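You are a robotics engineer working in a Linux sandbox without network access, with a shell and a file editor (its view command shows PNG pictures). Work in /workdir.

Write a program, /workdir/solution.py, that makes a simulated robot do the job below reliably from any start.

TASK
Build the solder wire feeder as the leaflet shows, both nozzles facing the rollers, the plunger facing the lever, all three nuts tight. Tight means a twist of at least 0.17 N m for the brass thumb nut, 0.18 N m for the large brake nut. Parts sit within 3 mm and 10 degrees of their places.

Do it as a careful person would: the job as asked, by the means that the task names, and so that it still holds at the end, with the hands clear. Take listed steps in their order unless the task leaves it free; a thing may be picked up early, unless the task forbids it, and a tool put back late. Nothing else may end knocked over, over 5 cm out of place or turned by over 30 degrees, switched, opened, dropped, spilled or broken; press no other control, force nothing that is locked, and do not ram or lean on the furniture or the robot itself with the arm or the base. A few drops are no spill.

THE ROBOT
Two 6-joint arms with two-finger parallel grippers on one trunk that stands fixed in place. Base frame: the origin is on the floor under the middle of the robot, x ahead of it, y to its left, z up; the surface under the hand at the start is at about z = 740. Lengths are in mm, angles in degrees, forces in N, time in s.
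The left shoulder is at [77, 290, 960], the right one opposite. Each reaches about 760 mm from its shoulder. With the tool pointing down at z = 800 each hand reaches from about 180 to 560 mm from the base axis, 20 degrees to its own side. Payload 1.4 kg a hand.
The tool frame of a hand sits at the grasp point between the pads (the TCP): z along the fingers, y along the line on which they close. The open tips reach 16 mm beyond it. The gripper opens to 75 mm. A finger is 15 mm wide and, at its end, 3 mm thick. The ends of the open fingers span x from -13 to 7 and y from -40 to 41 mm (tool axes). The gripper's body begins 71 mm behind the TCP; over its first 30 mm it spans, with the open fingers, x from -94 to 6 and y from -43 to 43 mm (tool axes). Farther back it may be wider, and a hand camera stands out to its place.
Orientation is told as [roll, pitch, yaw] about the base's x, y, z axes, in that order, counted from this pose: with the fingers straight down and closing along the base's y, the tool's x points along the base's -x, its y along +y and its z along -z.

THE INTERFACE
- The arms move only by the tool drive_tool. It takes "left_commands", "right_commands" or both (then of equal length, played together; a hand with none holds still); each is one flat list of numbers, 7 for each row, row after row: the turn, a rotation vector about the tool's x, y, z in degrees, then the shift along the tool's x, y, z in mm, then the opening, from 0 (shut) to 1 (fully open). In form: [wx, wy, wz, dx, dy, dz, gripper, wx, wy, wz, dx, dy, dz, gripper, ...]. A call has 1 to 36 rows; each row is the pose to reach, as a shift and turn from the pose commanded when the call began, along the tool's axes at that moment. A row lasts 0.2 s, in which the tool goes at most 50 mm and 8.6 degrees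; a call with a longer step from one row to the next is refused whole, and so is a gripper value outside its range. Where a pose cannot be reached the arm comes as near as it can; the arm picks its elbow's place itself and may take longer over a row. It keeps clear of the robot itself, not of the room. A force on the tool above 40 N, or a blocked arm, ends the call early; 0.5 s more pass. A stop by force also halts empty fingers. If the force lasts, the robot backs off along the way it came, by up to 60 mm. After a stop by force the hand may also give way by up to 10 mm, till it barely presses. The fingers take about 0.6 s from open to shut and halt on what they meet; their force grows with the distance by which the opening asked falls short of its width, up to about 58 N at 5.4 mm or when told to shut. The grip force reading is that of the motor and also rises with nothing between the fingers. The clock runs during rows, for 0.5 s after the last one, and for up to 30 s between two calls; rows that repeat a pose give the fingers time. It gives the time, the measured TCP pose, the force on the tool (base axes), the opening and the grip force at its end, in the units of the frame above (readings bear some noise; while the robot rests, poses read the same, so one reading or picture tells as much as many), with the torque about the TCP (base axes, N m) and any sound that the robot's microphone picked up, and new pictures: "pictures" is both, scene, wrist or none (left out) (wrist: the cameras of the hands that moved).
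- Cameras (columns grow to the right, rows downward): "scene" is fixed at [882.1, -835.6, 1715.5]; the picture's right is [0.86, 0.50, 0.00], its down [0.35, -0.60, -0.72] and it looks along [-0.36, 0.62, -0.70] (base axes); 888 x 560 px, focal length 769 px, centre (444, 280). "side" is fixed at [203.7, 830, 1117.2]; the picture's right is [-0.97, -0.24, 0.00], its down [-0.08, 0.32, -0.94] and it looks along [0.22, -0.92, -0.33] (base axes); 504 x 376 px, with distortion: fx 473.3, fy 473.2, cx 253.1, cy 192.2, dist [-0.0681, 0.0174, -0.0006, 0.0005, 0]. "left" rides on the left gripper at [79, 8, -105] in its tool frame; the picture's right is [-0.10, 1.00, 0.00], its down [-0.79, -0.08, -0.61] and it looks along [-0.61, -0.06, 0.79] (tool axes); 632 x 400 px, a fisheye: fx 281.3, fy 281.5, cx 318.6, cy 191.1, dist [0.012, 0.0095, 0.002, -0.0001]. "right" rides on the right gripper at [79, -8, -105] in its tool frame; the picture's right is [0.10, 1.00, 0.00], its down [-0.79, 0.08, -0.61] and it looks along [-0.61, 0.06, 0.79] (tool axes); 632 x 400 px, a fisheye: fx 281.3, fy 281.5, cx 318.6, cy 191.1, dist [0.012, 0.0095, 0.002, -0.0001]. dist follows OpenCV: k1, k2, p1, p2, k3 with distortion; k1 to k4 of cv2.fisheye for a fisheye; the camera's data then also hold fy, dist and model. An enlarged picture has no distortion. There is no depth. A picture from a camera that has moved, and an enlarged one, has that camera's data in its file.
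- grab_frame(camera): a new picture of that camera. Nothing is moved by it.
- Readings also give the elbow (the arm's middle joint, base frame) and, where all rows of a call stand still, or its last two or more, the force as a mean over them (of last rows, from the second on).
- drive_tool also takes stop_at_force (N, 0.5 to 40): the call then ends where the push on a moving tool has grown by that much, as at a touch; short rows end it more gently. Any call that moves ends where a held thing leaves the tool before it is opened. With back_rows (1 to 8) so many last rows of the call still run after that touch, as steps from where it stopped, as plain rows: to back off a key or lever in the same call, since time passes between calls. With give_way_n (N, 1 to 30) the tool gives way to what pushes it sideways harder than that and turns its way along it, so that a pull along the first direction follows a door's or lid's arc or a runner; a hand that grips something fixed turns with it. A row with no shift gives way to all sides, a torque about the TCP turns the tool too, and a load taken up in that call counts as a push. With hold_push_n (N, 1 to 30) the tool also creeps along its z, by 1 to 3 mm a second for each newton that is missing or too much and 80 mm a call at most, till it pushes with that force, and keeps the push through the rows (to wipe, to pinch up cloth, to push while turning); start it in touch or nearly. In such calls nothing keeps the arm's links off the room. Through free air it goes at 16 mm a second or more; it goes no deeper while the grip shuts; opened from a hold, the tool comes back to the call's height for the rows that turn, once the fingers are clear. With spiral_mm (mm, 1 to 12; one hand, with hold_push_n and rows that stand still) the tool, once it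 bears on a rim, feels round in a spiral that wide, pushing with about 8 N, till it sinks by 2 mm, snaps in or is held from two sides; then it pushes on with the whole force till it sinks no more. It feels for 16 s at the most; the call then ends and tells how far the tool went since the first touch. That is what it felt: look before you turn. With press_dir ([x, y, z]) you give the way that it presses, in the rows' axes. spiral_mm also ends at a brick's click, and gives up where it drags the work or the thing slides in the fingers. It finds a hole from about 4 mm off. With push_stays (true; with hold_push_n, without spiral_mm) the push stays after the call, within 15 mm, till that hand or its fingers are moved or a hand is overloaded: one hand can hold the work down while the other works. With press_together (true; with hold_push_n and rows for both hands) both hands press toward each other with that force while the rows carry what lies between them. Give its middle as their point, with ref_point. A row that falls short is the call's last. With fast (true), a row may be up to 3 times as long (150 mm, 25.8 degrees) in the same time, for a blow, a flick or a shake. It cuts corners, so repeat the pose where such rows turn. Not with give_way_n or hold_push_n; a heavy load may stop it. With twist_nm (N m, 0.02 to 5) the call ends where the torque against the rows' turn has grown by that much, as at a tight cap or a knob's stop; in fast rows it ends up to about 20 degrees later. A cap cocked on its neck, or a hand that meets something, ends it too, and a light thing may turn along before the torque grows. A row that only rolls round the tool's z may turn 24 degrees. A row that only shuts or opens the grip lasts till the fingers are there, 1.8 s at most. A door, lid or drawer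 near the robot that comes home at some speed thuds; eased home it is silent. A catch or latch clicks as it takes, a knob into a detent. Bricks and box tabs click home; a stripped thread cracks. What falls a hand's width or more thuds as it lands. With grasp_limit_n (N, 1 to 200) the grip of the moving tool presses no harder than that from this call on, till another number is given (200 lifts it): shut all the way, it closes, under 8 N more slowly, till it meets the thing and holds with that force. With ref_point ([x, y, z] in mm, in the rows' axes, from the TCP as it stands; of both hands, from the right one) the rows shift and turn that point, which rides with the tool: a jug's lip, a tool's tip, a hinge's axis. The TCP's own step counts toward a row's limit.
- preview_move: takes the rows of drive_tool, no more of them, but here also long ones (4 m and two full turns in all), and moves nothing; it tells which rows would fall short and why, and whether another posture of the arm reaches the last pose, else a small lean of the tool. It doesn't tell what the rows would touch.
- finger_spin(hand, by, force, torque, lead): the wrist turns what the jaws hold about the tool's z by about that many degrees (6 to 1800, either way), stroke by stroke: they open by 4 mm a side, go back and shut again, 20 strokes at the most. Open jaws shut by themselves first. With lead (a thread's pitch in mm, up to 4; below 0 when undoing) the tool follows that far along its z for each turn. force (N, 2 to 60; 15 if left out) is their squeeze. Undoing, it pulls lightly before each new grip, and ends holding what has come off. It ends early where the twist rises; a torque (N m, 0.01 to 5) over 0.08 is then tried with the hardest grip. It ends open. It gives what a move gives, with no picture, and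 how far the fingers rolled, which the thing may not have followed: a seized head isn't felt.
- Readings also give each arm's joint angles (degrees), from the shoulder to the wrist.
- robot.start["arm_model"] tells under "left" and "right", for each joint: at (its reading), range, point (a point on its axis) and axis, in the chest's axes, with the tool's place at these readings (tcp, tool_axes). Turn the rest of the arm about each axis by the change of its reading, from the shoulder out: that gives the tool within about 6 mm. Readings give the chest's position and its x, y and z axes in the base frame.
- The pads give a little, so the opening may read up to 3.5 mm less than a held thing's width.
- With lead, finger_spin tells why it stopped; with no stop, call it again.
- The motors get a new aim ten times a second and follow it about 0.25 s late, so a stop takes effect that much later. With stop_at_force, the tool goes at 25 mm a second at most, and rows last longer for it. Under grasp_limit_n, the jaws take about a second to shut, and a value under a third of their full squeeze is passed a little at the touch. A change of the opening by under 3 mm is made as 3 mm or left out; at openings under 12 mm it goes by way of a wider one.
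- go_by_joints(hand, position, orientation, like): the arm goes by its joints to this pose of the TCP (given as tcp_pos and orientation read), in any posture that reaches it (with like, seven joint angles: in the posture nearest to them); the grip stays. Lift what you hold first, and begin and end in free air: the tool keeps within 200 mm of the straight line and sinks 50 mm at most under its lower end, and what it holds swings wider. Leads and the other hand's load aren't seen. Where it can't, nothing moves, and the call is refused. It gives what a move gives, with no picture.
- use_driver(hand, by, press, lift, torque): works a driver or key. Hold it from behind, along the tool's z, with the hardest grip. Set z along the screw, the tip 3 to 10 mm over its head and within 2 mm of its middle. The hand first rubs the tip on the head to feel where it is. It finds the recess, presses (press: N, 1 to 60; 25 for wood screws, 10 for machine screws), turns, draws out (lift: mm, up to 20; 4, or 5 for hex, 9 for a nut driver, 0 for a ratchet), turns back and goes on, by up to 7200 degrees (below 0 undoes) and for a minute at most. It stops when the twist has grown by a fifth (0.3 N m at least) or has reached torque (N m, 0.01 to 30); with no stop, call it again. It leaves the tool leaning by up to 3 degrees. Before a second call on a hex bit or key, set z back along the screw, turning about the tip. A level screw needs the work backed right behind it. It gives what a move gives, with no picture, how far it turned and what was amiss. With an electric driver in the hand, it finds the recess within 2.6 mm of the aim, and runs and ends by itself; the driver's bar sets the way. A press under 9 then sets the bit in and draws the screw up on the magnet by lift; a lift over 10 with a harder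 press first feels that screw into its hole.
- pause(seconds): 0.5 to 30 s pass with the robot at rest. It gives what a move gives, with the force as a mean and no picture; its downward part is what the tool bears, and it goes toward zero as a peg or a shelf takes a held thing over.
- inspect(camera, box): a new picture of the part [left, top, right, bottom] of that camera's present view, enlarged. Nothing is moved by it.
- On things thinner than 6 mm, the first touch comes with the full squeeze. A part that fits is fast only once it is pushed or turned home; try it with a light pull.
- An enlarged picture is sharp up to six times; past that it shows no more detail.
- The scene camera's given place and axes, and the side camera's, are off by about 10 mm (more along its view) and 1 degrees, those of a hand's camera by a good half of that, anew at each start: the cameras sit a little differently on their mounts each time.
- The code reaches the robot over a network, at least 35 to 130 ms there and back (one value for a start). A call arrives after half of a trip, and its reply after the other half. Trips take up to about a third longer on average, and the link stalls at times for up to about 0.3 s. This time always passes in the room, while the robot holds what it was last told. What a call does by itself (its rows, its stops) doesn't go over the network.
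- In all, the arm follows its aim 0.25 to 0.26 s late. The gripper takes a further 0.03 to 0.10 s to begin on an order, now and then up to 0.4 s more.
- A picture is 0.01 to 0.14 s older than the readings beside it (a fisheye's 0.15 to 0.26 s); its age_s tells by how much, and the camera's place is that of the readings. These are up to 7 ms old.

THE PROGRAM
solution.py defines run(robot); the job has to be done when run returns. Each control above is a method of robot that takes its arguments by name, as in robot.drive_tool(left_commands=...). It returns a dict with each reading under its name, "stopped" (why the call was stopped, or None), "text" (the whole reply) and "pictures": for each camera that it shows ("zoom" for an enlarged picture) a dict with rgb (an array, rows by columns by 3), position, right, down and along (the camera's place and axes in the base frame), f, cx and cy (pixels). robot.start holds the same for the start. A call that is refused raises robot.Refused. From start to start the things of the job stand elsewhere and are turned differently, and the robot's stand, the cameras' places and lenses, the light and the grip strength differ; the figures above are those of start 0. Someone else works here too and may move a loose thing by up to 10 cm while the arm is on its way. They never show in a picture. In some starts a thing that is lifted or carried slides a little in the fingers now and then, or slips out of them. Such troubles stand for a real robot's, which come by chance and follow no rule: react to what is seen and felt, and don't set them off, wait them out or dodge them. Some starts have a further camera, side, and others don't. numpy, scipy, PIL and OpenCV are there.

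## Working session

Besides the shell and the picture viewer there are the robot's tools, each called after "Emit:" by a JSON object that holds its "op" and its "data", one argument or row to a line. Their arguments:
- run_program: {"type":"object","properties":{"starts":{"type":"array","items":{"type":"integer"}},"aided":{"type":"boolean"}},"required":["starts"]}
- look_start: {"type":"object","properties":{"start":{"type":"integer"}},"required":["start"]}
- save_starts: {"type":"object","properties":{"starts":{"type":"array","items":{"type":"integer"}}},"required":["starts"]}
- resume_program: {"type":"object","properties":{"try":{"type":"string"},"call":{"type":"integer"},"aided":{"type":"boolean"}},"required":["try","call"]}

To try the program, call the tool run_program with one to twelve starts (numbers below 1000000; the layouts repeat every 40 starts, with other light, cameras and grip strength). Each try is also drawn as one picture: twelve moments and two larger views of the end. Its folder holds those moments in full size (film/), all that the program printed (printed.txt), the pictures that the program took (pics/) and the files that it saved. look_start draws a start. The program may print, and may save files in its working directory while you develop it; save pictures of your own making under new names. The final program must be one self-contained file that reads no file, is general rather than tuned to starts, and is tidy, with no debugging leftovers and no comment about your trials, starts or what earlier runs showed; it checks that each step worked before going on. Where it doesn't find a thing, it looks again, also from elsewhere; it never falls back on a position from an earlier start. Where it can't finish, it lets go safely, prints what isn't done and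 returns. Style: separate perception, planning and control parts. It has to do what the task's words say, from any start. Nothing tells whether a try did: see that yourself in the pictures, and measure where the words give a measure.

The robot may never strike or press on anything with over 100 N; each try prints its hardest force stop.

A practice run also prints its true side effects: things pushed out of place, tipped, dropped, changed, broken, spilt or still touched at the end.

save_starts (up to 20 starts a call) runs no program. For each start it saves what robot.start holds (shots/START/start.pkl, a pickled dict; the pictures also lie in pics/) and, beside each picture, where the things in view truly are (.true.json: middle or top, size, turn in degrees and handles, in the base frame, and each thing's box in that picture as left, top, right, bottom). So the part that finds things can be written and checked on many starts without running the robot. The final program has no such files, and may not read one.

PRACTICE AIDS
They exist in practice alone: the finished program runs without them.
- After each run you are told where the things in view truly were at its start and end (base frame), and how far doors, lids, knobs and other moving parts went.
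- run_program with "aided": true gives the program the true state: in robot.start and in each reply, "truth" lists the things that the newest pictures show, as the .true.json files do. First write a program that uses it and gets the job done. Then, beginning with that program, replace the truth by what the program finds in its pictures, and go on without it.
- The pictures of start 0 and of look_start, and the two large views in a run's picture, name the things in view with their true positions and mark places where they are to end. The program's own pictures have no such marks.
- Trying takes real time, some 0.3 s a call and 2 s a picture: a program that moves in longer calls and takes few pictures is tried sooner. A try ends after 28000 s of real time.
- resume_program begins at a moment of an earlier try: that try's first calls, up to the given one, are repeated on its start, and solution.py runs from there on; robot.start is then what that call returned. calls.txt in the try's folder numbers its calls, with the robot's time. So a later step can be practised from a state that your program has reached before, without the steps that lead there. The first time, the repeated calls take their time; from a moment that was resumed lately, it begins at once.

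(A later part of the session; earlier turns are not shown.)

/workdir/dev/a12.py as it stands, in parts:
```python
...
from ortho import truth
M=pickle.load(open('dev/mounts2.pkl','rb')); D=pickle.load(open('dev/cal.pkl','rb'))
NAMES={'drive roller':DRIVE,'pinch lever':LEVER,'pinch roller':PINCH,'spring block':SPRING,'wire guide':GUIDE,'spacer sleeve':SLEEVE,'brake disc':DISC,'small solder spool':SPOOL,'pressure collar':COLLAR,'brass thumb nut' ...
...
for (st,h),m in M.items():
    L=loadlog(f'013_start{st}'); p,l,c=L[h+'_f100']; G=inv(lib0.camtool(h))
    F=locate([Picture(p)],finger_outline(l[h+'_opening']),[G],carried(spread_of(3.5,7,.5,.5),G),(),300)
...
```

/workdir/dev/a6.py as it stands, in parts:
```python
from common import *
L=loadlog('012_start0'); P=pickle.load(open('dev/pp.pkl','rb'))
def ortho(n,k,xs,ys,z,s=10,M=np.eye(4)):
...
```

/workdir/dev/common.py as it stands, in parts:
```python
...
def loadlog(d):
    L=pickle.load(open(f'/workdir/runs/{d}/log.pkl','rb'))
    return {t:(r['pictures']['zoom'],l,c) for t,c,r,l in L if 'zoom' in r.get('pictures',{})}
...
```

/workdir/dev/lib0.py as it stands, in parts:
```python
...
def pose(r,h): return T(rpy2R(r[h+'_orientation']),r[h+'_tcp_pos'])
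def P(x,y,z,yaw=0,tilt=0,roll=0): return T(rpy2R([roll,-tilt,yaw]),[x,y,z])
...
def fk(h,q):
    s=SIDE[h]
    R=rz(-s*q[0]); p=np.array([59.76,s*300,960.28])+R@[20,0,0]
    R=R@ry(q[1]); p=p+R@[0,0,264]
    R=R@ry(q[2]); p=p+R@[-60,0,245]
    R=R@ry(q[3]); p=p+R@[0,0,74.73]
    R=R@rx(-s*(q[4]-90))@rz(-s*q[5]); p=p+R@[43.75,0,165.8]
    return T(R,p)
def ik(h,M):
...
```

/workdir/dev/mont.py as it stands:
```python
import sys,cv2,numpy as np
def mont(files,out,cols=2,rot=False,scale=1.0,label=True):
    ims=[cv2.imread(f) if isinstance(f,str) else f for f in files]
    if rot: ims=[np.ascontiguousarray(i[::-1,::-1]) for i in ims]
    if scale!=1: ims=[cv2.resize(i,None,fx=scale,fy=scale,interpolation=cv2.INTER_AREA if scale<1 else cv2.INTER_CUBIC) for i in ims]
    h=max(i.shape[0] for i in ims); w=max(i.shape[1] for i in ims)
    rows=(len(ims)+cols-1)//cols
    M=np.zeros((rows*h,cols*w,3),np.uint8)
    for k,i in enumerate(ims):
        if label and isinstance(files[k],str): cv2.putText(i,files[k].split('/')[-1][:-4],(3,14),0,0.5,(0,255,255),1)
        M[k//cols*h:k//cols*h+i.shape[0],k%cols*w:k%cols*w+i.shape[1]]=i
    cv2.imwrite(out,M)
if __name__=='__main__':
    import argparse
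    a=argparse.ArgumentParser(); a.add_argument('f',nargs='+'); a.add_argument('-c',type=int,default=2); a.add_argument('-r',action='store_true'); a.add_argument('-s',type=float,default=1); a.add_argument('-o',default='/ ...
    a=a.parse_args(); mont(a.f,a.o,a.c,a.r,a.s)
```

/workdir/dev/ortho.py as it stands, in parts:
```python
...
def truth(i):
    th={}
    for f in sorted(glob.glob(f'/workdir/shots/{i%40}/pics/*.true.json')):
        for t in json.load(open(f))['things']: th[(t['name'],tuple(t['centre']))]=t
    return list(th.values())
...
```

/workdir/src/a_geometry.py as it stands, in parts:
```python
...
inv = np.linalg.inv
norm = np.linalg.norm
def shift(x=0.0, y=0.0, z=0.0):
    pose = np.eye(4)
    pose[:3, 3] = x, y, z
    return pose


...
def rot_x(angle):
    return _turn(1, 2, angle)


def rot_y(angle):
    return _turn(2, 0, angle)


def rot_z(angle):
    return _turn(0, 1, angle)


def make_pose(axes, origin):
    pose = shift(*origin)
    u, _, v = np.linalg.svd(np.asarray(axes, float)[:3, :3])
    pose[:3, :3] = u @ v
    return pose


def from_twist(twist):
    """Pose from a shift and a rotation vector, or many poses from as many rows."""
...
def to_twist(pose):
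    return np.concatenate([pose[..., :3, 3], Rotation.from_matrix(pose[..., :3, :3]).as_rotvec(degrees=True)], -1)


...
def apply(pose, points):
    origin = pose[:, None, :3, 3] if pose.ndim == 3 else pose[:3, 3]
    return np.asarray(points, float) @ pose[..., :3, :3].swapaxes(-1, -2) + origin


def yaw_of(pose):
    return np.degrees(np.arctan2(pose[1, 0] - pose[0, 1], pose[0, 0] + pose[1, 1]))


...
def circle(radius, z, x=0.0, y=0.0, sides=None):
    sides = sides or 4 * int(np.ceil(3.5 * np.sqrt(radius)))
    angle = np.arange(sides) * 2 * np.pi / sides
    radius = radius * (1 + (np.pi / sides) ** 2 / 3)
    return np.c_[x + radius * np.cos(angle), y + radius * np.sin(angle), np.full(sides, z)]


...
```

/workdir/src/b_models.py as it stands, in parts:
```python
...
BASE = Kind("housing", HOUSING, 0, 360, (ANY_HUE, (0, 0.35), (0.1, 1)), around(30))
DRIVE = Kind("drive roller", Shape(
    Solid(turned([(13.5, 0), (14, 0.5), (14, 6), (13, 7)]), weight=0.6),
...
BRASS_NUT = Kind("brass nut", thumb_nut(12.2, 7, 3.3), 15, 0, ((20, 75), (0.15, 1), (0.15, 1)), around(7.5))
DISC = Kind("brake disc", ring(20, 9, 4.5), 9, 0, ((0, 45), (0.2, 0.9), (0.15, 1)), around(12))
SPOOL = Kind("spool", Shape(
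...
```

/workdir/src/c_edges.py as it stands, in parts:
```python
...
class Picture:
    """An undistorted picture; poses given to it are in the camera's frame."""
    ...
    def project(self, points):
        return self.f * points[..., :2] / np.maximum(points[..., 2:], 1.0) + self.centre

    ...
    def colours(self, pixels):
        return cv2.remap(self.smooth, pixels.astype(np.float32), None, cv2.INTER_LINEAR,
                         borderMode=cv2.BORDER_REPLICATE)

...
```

View /workdir/dev/m.png

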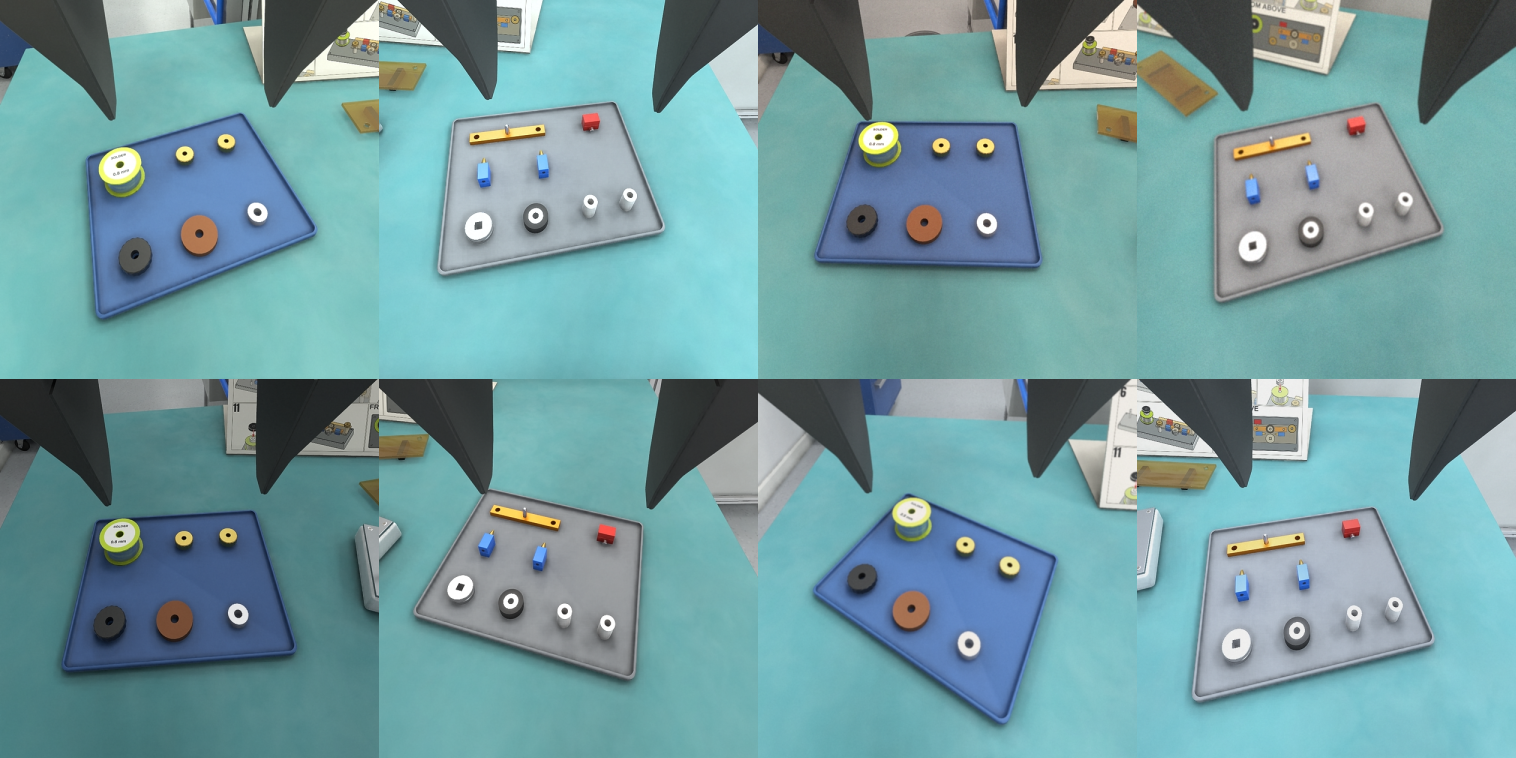

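```bash
cd /workdir && mv src/c_edges.py src/d_edges.py && cat > src/c_kinematics.py <<'EOF'
# =============================================================================
# Kinematics of an arm; all functions take many postures at once
# =============================================================================

DOWN = np.diag([-1.0, 1.0, -1.0, 1.0])
UPPER_ARM, FOREARM, WRIST, HAND = 264.0, (-60, 0, 245), 74.73, (43.75, 0, 165.8)
STRAIGHT = np.degrees(np.arctan2(-FOREARM[0], FOREARM[2]))
LOWEST = np.array([-140, -80, STRAIGHT + 18, -86, 6, -116])
HIGHEST = np.array([165, 110, 165, 86, 174, 116])
FRICTION_LAG = np.array([0.08, 0.24, 0.14, 0.46, 0.52, 0.53])
BACKLASH = np.array([0.15, 0.03, 0.02, 0.03, 0.1, 0.06])


def shoulder(side):
    return np.array([59.76, 300.0 * side, 960.28])


def bearing(side, point):
    x, y = point[:2] - shoulder(side)[:2]
    return np.degrees(np.arctan2(y, x))


def pointing(yaw, tilt):
    """The tool's orientation, its fingers tilted from the vertical toward the heading yaw."""
    return rot_z(yaw) @ rot_y(-tilt) @ DOWN


def forward(side, joints):
    q = np.moveaxis(joints, -1, 0)
    return (shift(*shoulder(side)) @ rot_z(-side * q[0]) @ shift(20) @ rot_y(q[1]) @ shift(z=UPPER_ARM)
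            @ rot_y(q[2]) @ shift(*FOREARM) @ rot_y(q[3]) @ shift(z=WRIST)
            @ rot_x(side * (90 - q[4])) @ rot_z(-side * q[5]) @ shift(*HAND))


def inverse(side, tools):
    """Joint angles for tool poses; for a pose out of reach they stop at a limit."""
    def angle(y, x):
        return np.degrees(np.arctan2(y, x))

    x, y, z = np.moveaxis(tools[..., :3, 3] - tools[..., :3, :3] @ HAND - shoulder(side), -1, 0)
    heading = angle(y, x)
    axes = rot_z(-heading) @ tools
    pitch = angle(axes[..., 0, 2], axes[..., 2, 2]) % 360
    axes = rot_y(-pitch) @ axes
    out = np.hypot(x, y) - 20 - WRIST * np.sin(np.radians(pitch))
    up = z - WRIST * np.cos(np.radians(pitch))
    fore = norm(FOREARM)
    cosine = (out ** 2 + up ** 2 - UPPER_ARM ** 2 - fore ** 2) / (2 * UPPER_ARM * fore)
    bend = np.arccos(np.clip(cosine, -1, np.cos(np.radians(LOWEST[2] - STRAIGHT))))
    lean = angle(out, up) - angle(fore * np.sin(bend), UPPER_ARM + fore * np.cos(bend))
    elbow = np.degrees(bend) + STRAIGHT
    joints = (-side * heading, lean, elbow, pitch - lean - elbow,
              90 - side * angle(-axes[..., 1, 2], axes[..., 2, 2]), -side * angle(-axes[..., 0, 1], axes[..., 0, 0]))
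    return np.clip(np.stack(joints, -1), LOWEST, HIGHEST)


def joint_room(joints):
    """Degrees left before the nearest limit."""
    return np.minimum(joints - LOWEST, HIGHEST - joints).min(-1)


def sag(joints):
    """How far the arm's weight bends the joints beyond their readings."""
    q = np.radians(np.moveaxis(joints, -1, 0))
    pitch, none = q[1] + q[2] + q[3], 0 * q[0]
    return np.stack([none, 0.34 * np.sin(q[1]), none, 0.44 * np.sin(pitch), -0.2 * np.cos(q[4]) * np.cos(pitch), none], -1)
EOF
cat > src/g_arm.py <<'EOF'
# =============================================================================
# Control: one arm
# =============================================================================

class Setback(Exception):
    """A step did not work out; it may when tried again."""


class Arm:
    """An arm with its hand camera. Poses here are true ones: the readings, corrected by what is known of their errors."""

    FULL_OPENING = 75.0
    SMALLEST_MOVE = np.array([0.02, 0.02, 0.03, 0.04, 0.05, 0.2])

    def __init__(self, robot, name):
        self.robot, self.name, self.side = robot, name, 1 if name == "left" else -1
        self.lens = robot.start["pictures"][name]
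        self.errors = np.zeros(12)
        self.play = np.zeros(6)
        self.aim = self._read_pose(robot.start)
        self.joints = inverse(self.side, self.aim)
        self.jaws = self.FULL_OPENING
        self.held = None
        self.grasp = np.eye(4)
        axes = np.transpose([self.lens[axis] for axis in ("right", "down", "along")])
        self.given_mount = inv(self.aim) @ make_pose(axes, self.lens["position"])
        self._read(robot.start)

    # ----- readings

    def _read_pose(self, reply):
        turn = Rotation.from_euler("xyz", reply[f"{self.name}_orientation"], degrees=True)
        return make_pose(turn.as_matrix(), reply[f"{self.name}_tcp_pos"]) @ DOWN

    def _read(self, reply):
        self._pass_through(inverse(self.side, self._read_pose(reply)))
        self.opening = reply[f"{self.name}_opening"]
        self.force = np.array(reply[f"{self.name}_contact_force"])
        self.torque = np.array(reply[f"{self.name}_ft_torque"])

    def _pass_through(self, joints):
        self.play = np.clip(self.play + (joints - self.joints) / BACKLASH, -1, 1)
        self.joints = joints

    def tool_at(self, joints, errors=None):
        return forward(self.side, joints + sag(joints) + (self.errors if errors is None else errors)[:6])

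    def camera_with(self, errors):
        return self.tool_at(self.joints - BACKLASH * self.play, errors) @ self.given_mount @ from_twist(errors[6:])

    @property
    def mount(self):
        return self.given_mount @ from_twist(self.errors[6:])

    @property
    def tool(self):
        return self.tool_at(self.joints - BACKLASH * self.play)

    @property
    def camera(self):
        return self.tool @ self.mount

    def joints_for(self, tools):
        """The readings at which the tool truly has these poses."""
        joints = inverse(self.side, tools, self.errors[:6])
        return joints - sag(joints) - self.errors[:6]

    def room_at(self, tools):
        return joint_room(inverse(self.side, tools, self.errors[:6]) - self.errors[:6])

    # ----- camera

    def look(self, points, border=6):
        """An enlarged picture that takes in these points of the camera's frame."""
        lens = self.lens
        radius = np.maximum(norm(points[:, :2], axis=1), 1e-6)
        angle = np.arctan2(radius, points[:, 2])
        angle *= 1 + lens["dist"][0] * angle ** 2
        pixels = lens["f"] * points[:, :2] * (angle / radius)[:, None] + (lens["cx"], lens["cy"])
        rows, columns = np.shape(lens["rgb"])[:2]
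        first, last = np.array([columns / 2 - 210, 0]), np.array([columns / 2 + 210, rows])
        low, high = np.clip([pixels.min(0) - border, pixels.max(0) + border], first, last)
        half = np.clip((high - low).max() / 2, 53, 170)
        middle = np.clip((low + high) / 2, first + half, last - half)
        box = [float(v) for v in np.r_[middle - half, middle + half]]
        return Picture(self.robot.inspect(camera=self.name, box=box)["pictures"]["zoom"])

    # ----- motion

    def follow(self, path, jaws=None, rest=3, **stops):
        """Drive through postures, one a row, leading each joint by its friction and backlash. Gives the reason for a stop."""
        self.jaws = self.jaws if jaws is None else min(jaws, self.FULL_OPENING)
        motors, aims, play = [], [], self.play
        for before, joints in zip([self.joints - BACKLASH * play, *path], path):
            way = np.clip((joints - before) / self.SMALLEST_MOVE, -1, 1)
            play = np.clip(play + 2 * way * (np.abs(way) == 1), -1, 1)
            motors.append(joints + BACKLASH * play)
            aims.append(forward(self.side, motors[-1] + FRICTION_LAG * way))
        for first in range(0, len(aims), 24):
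            last = first + 24 >= len(aims)
            reply = self._drive(aims[first:first + 24] + [aims[-1]] * rest * last, **stops)
            if not reply["stopped"]:
                for joints in motors[first:first + 24][:-1]:
                    self._pass_through(joints)
            self._read(reply)
            if reply["stopped"]:
                self.aim = self._read_pose(reply)
                return reply["stopped"]
        return None

    def _drive(self, aims, **stops):
        rows = np.c_[np.roll(to_twist(inv(self.aim) @ np.array(aims)), 3, axis=1),
                     np.full(len(aims), self.jaws / self.FULL_OPENING)]
        reply = self.robot.drive_tool(**{f"{self.name}_commands": rows.ravel().tolist()}, **stops)
        self.aim = aims[-1]
        return reply

    def set_jaws(self, opening, rows=4, **options):
        self.jaws = min(opening, self.FULL_OPENING)
        self._read(self._drive([self.aim] * rows, **options))

    def glide(self, *goals, pace=8.0, **options):
        """Move the tool along straight lines, pace mm a row."""
        tools = [pose for a, b in zip([self.tool, *goals], goals) for pose in between(a, b, pace)]
        return self.follow(self.joints_for(np.array(tools)), **options)
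EOF
python3 - <<'EOF'
s=open('/workdir/src/c_kinematics.py').read()
s=s.replace('''def inverse(side, tools):
    """Joint angles for tool poses; for a pose out of reach they stop at a limit."""
    def angle(y, x):
        return np.degrees(np.arctan2(y, x))

''','''def inverse(side, tools, offsets=None):
    """Joint angles for tool poses. Given the joints' offsets from their readings, they stop at the limits."""
    def angle(y, x):
        return np.degrees(np.arctan2(y, x))

    lowest, highest = (LOWEST - 18, HIGHEST + 18) if offsets is None else (LOWEST + offsets, HIGHEST + offsets)
''').replace("LOWEST[2] - STRAIGHT","lowest[2] - STRAIGHT").replace("np.stack(joints, -1), LOWEST, HIGHEST)","np.stack(joints, -1), lowest, highest)")
open('/workdir/src/c_kinematics.py','w').write(s)
s=open('/workdir/src/a_geometry.py').read()
s=s.replace('''def yaw_of(''','''def between(start, goal, pace):
    """Poses along a straight line, at most pace mm and a few degrees apart."""
    turn, way = to_twist(inv(start) @ goal)[3:], goal[:3, 3] - start[:3, 3]
    count = int(max(norm(way) / pace, norm(turn) / min(pace / 2, 6))) + 1
    return [shift(*way * k / count) @ start @ from_twist(np.r_[0, 0, 0, turn * k / count]) for k in range(1, count + 1)]


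def yaw_of(''')
open('/workdir/src/a_geometry.py','w').write(s)
EOF
```

```text
(no output)
```

```bash
cd /workdir && cat > dev/a13.py <<'EOF'
from common import *
from ortho import truth
M=pickle.load(open('dev/mounts2.pkl','rb'))
OFF={(0,'left'):[ 0.76,-0.57,0.52,-0.65,2.02,0.1],(0,'right'):[-0.13,0.02,-0.16,2.35,2.04,0.78],(2,'left'):[0.46,-0.67,0.33,-1.64,0.44,-0.81],(2,'right'):[0.71,-0.39,0.16,0.21,1.87,-0.49]}
ims=[]
def ortho(pic,P,xs,ys,z,s):
    X,Y=np.meshgrid(np.arange(*xs,1/s),np.arange(ys[1],ys[0],-1/s))
    im=pic.colours(pic.project(apply(P,np.dstack([X,Y,X*0+z]))))[:,:,::-1].astype(np.uint8).copy()
    for x in range(xs[0],xs[1],10):
        for y in range(ys[0],ys[1],10): cv2.circle(im,(int((x-xs[0])*s),int((ys[1]-y)*s)),2 if x%50==0 and y%50==0 else 0,(0,0,255),-1)
    return im
for (st,h),o in OFF.items():
    if st: continue
    p,l,c=loadlog(f'013_start{st}')[h+'_tray']; q=lib0.ik(h,lib0.pose(l,h)); C=lib0.fk(h,q+o+sag(q))@M[st,h]
    t=[t for t in truth(st) if t['name']==('brake disc' if h=='left' else 'drive roller')][0]
    ims.append(ortho(Picture(p),inv(C)@shift(*t['centre'][:2],744)@rot_z(t['yaw']),(-150,150) if h=='left' else (-70,230),(-60,190),4,2.5))
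L=loadlog('012_start0'); P=pickle.load(open('dev/pp.pkl','rb'))
for n in('brake disc','drive roller'): ims.append(np.hstack([ortho(Picture(L[n.replace(' ','_')+str(k)][0]),P[n,k],(-10,10),(-60,-20),z,6) for z in(2,4,6) for k in (0,3)]))
cv2.imwrite('dev/m.png',np.vstack([np.hstack(ims[:2])[:,:1440],np.hstack(ims[2:])]))
EOF
python3 dev/a13.py
```

```text
Traceback (most recent call last):
  File "/workdir/dev/a13.py", line 18, in <module>
    for n in('brake disc','drive roller'): ims.append(np.hstack([ortho(Picture(L[n.replace(' ','_')+str(k)][0]),P[n,k],(-10,10),(-60,-20),z,6) for z in(2,4,6) for k in (0,3)]))
                                                                                                                ~^^^^^
KeyError: ('brake disc', 0)
```

View /workdir/dev/m.png

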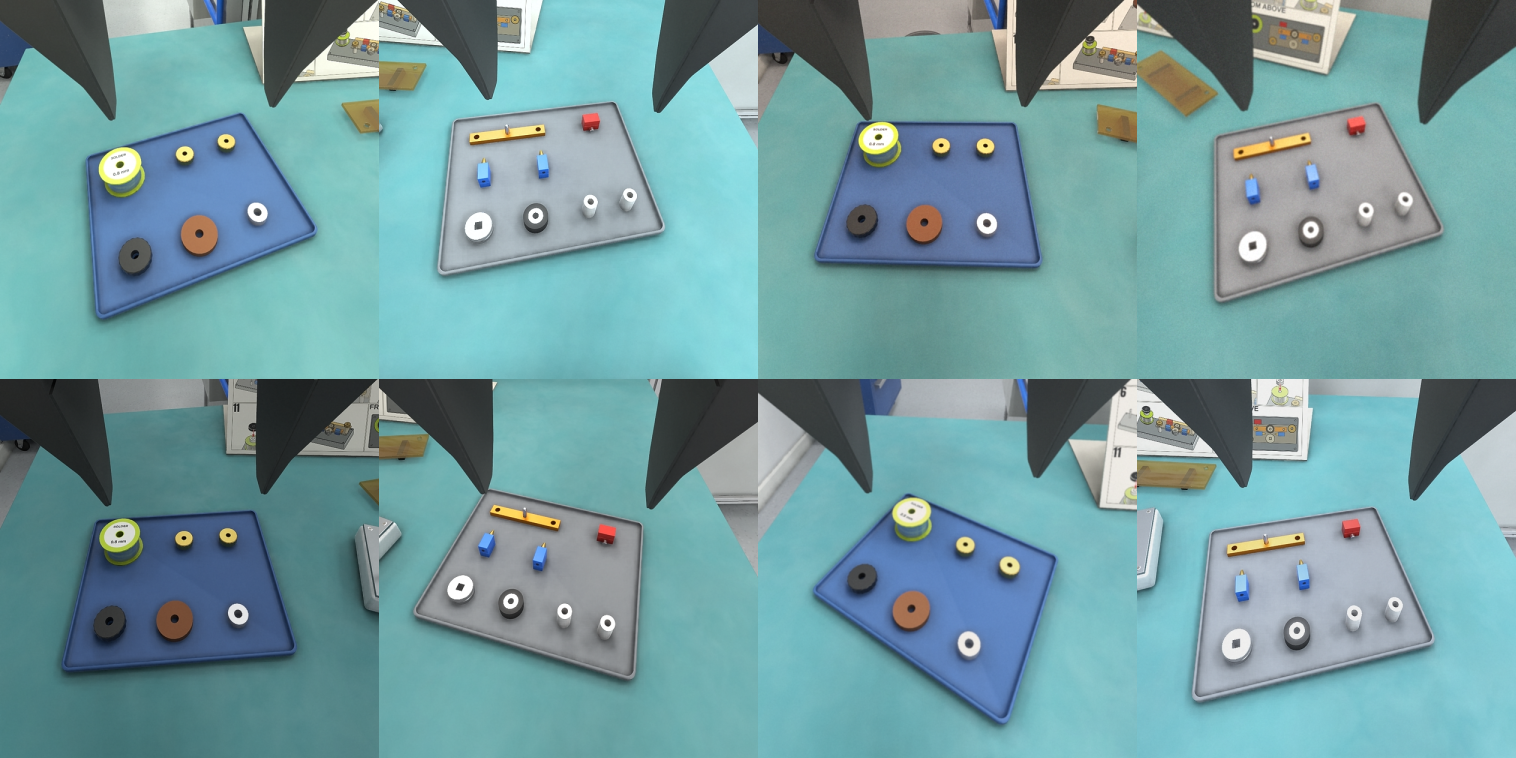

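```bash
cd /workdir && python3 dev/a5.py >/dev/null && python3 dev/a13.py
```

```text
(no output)
```

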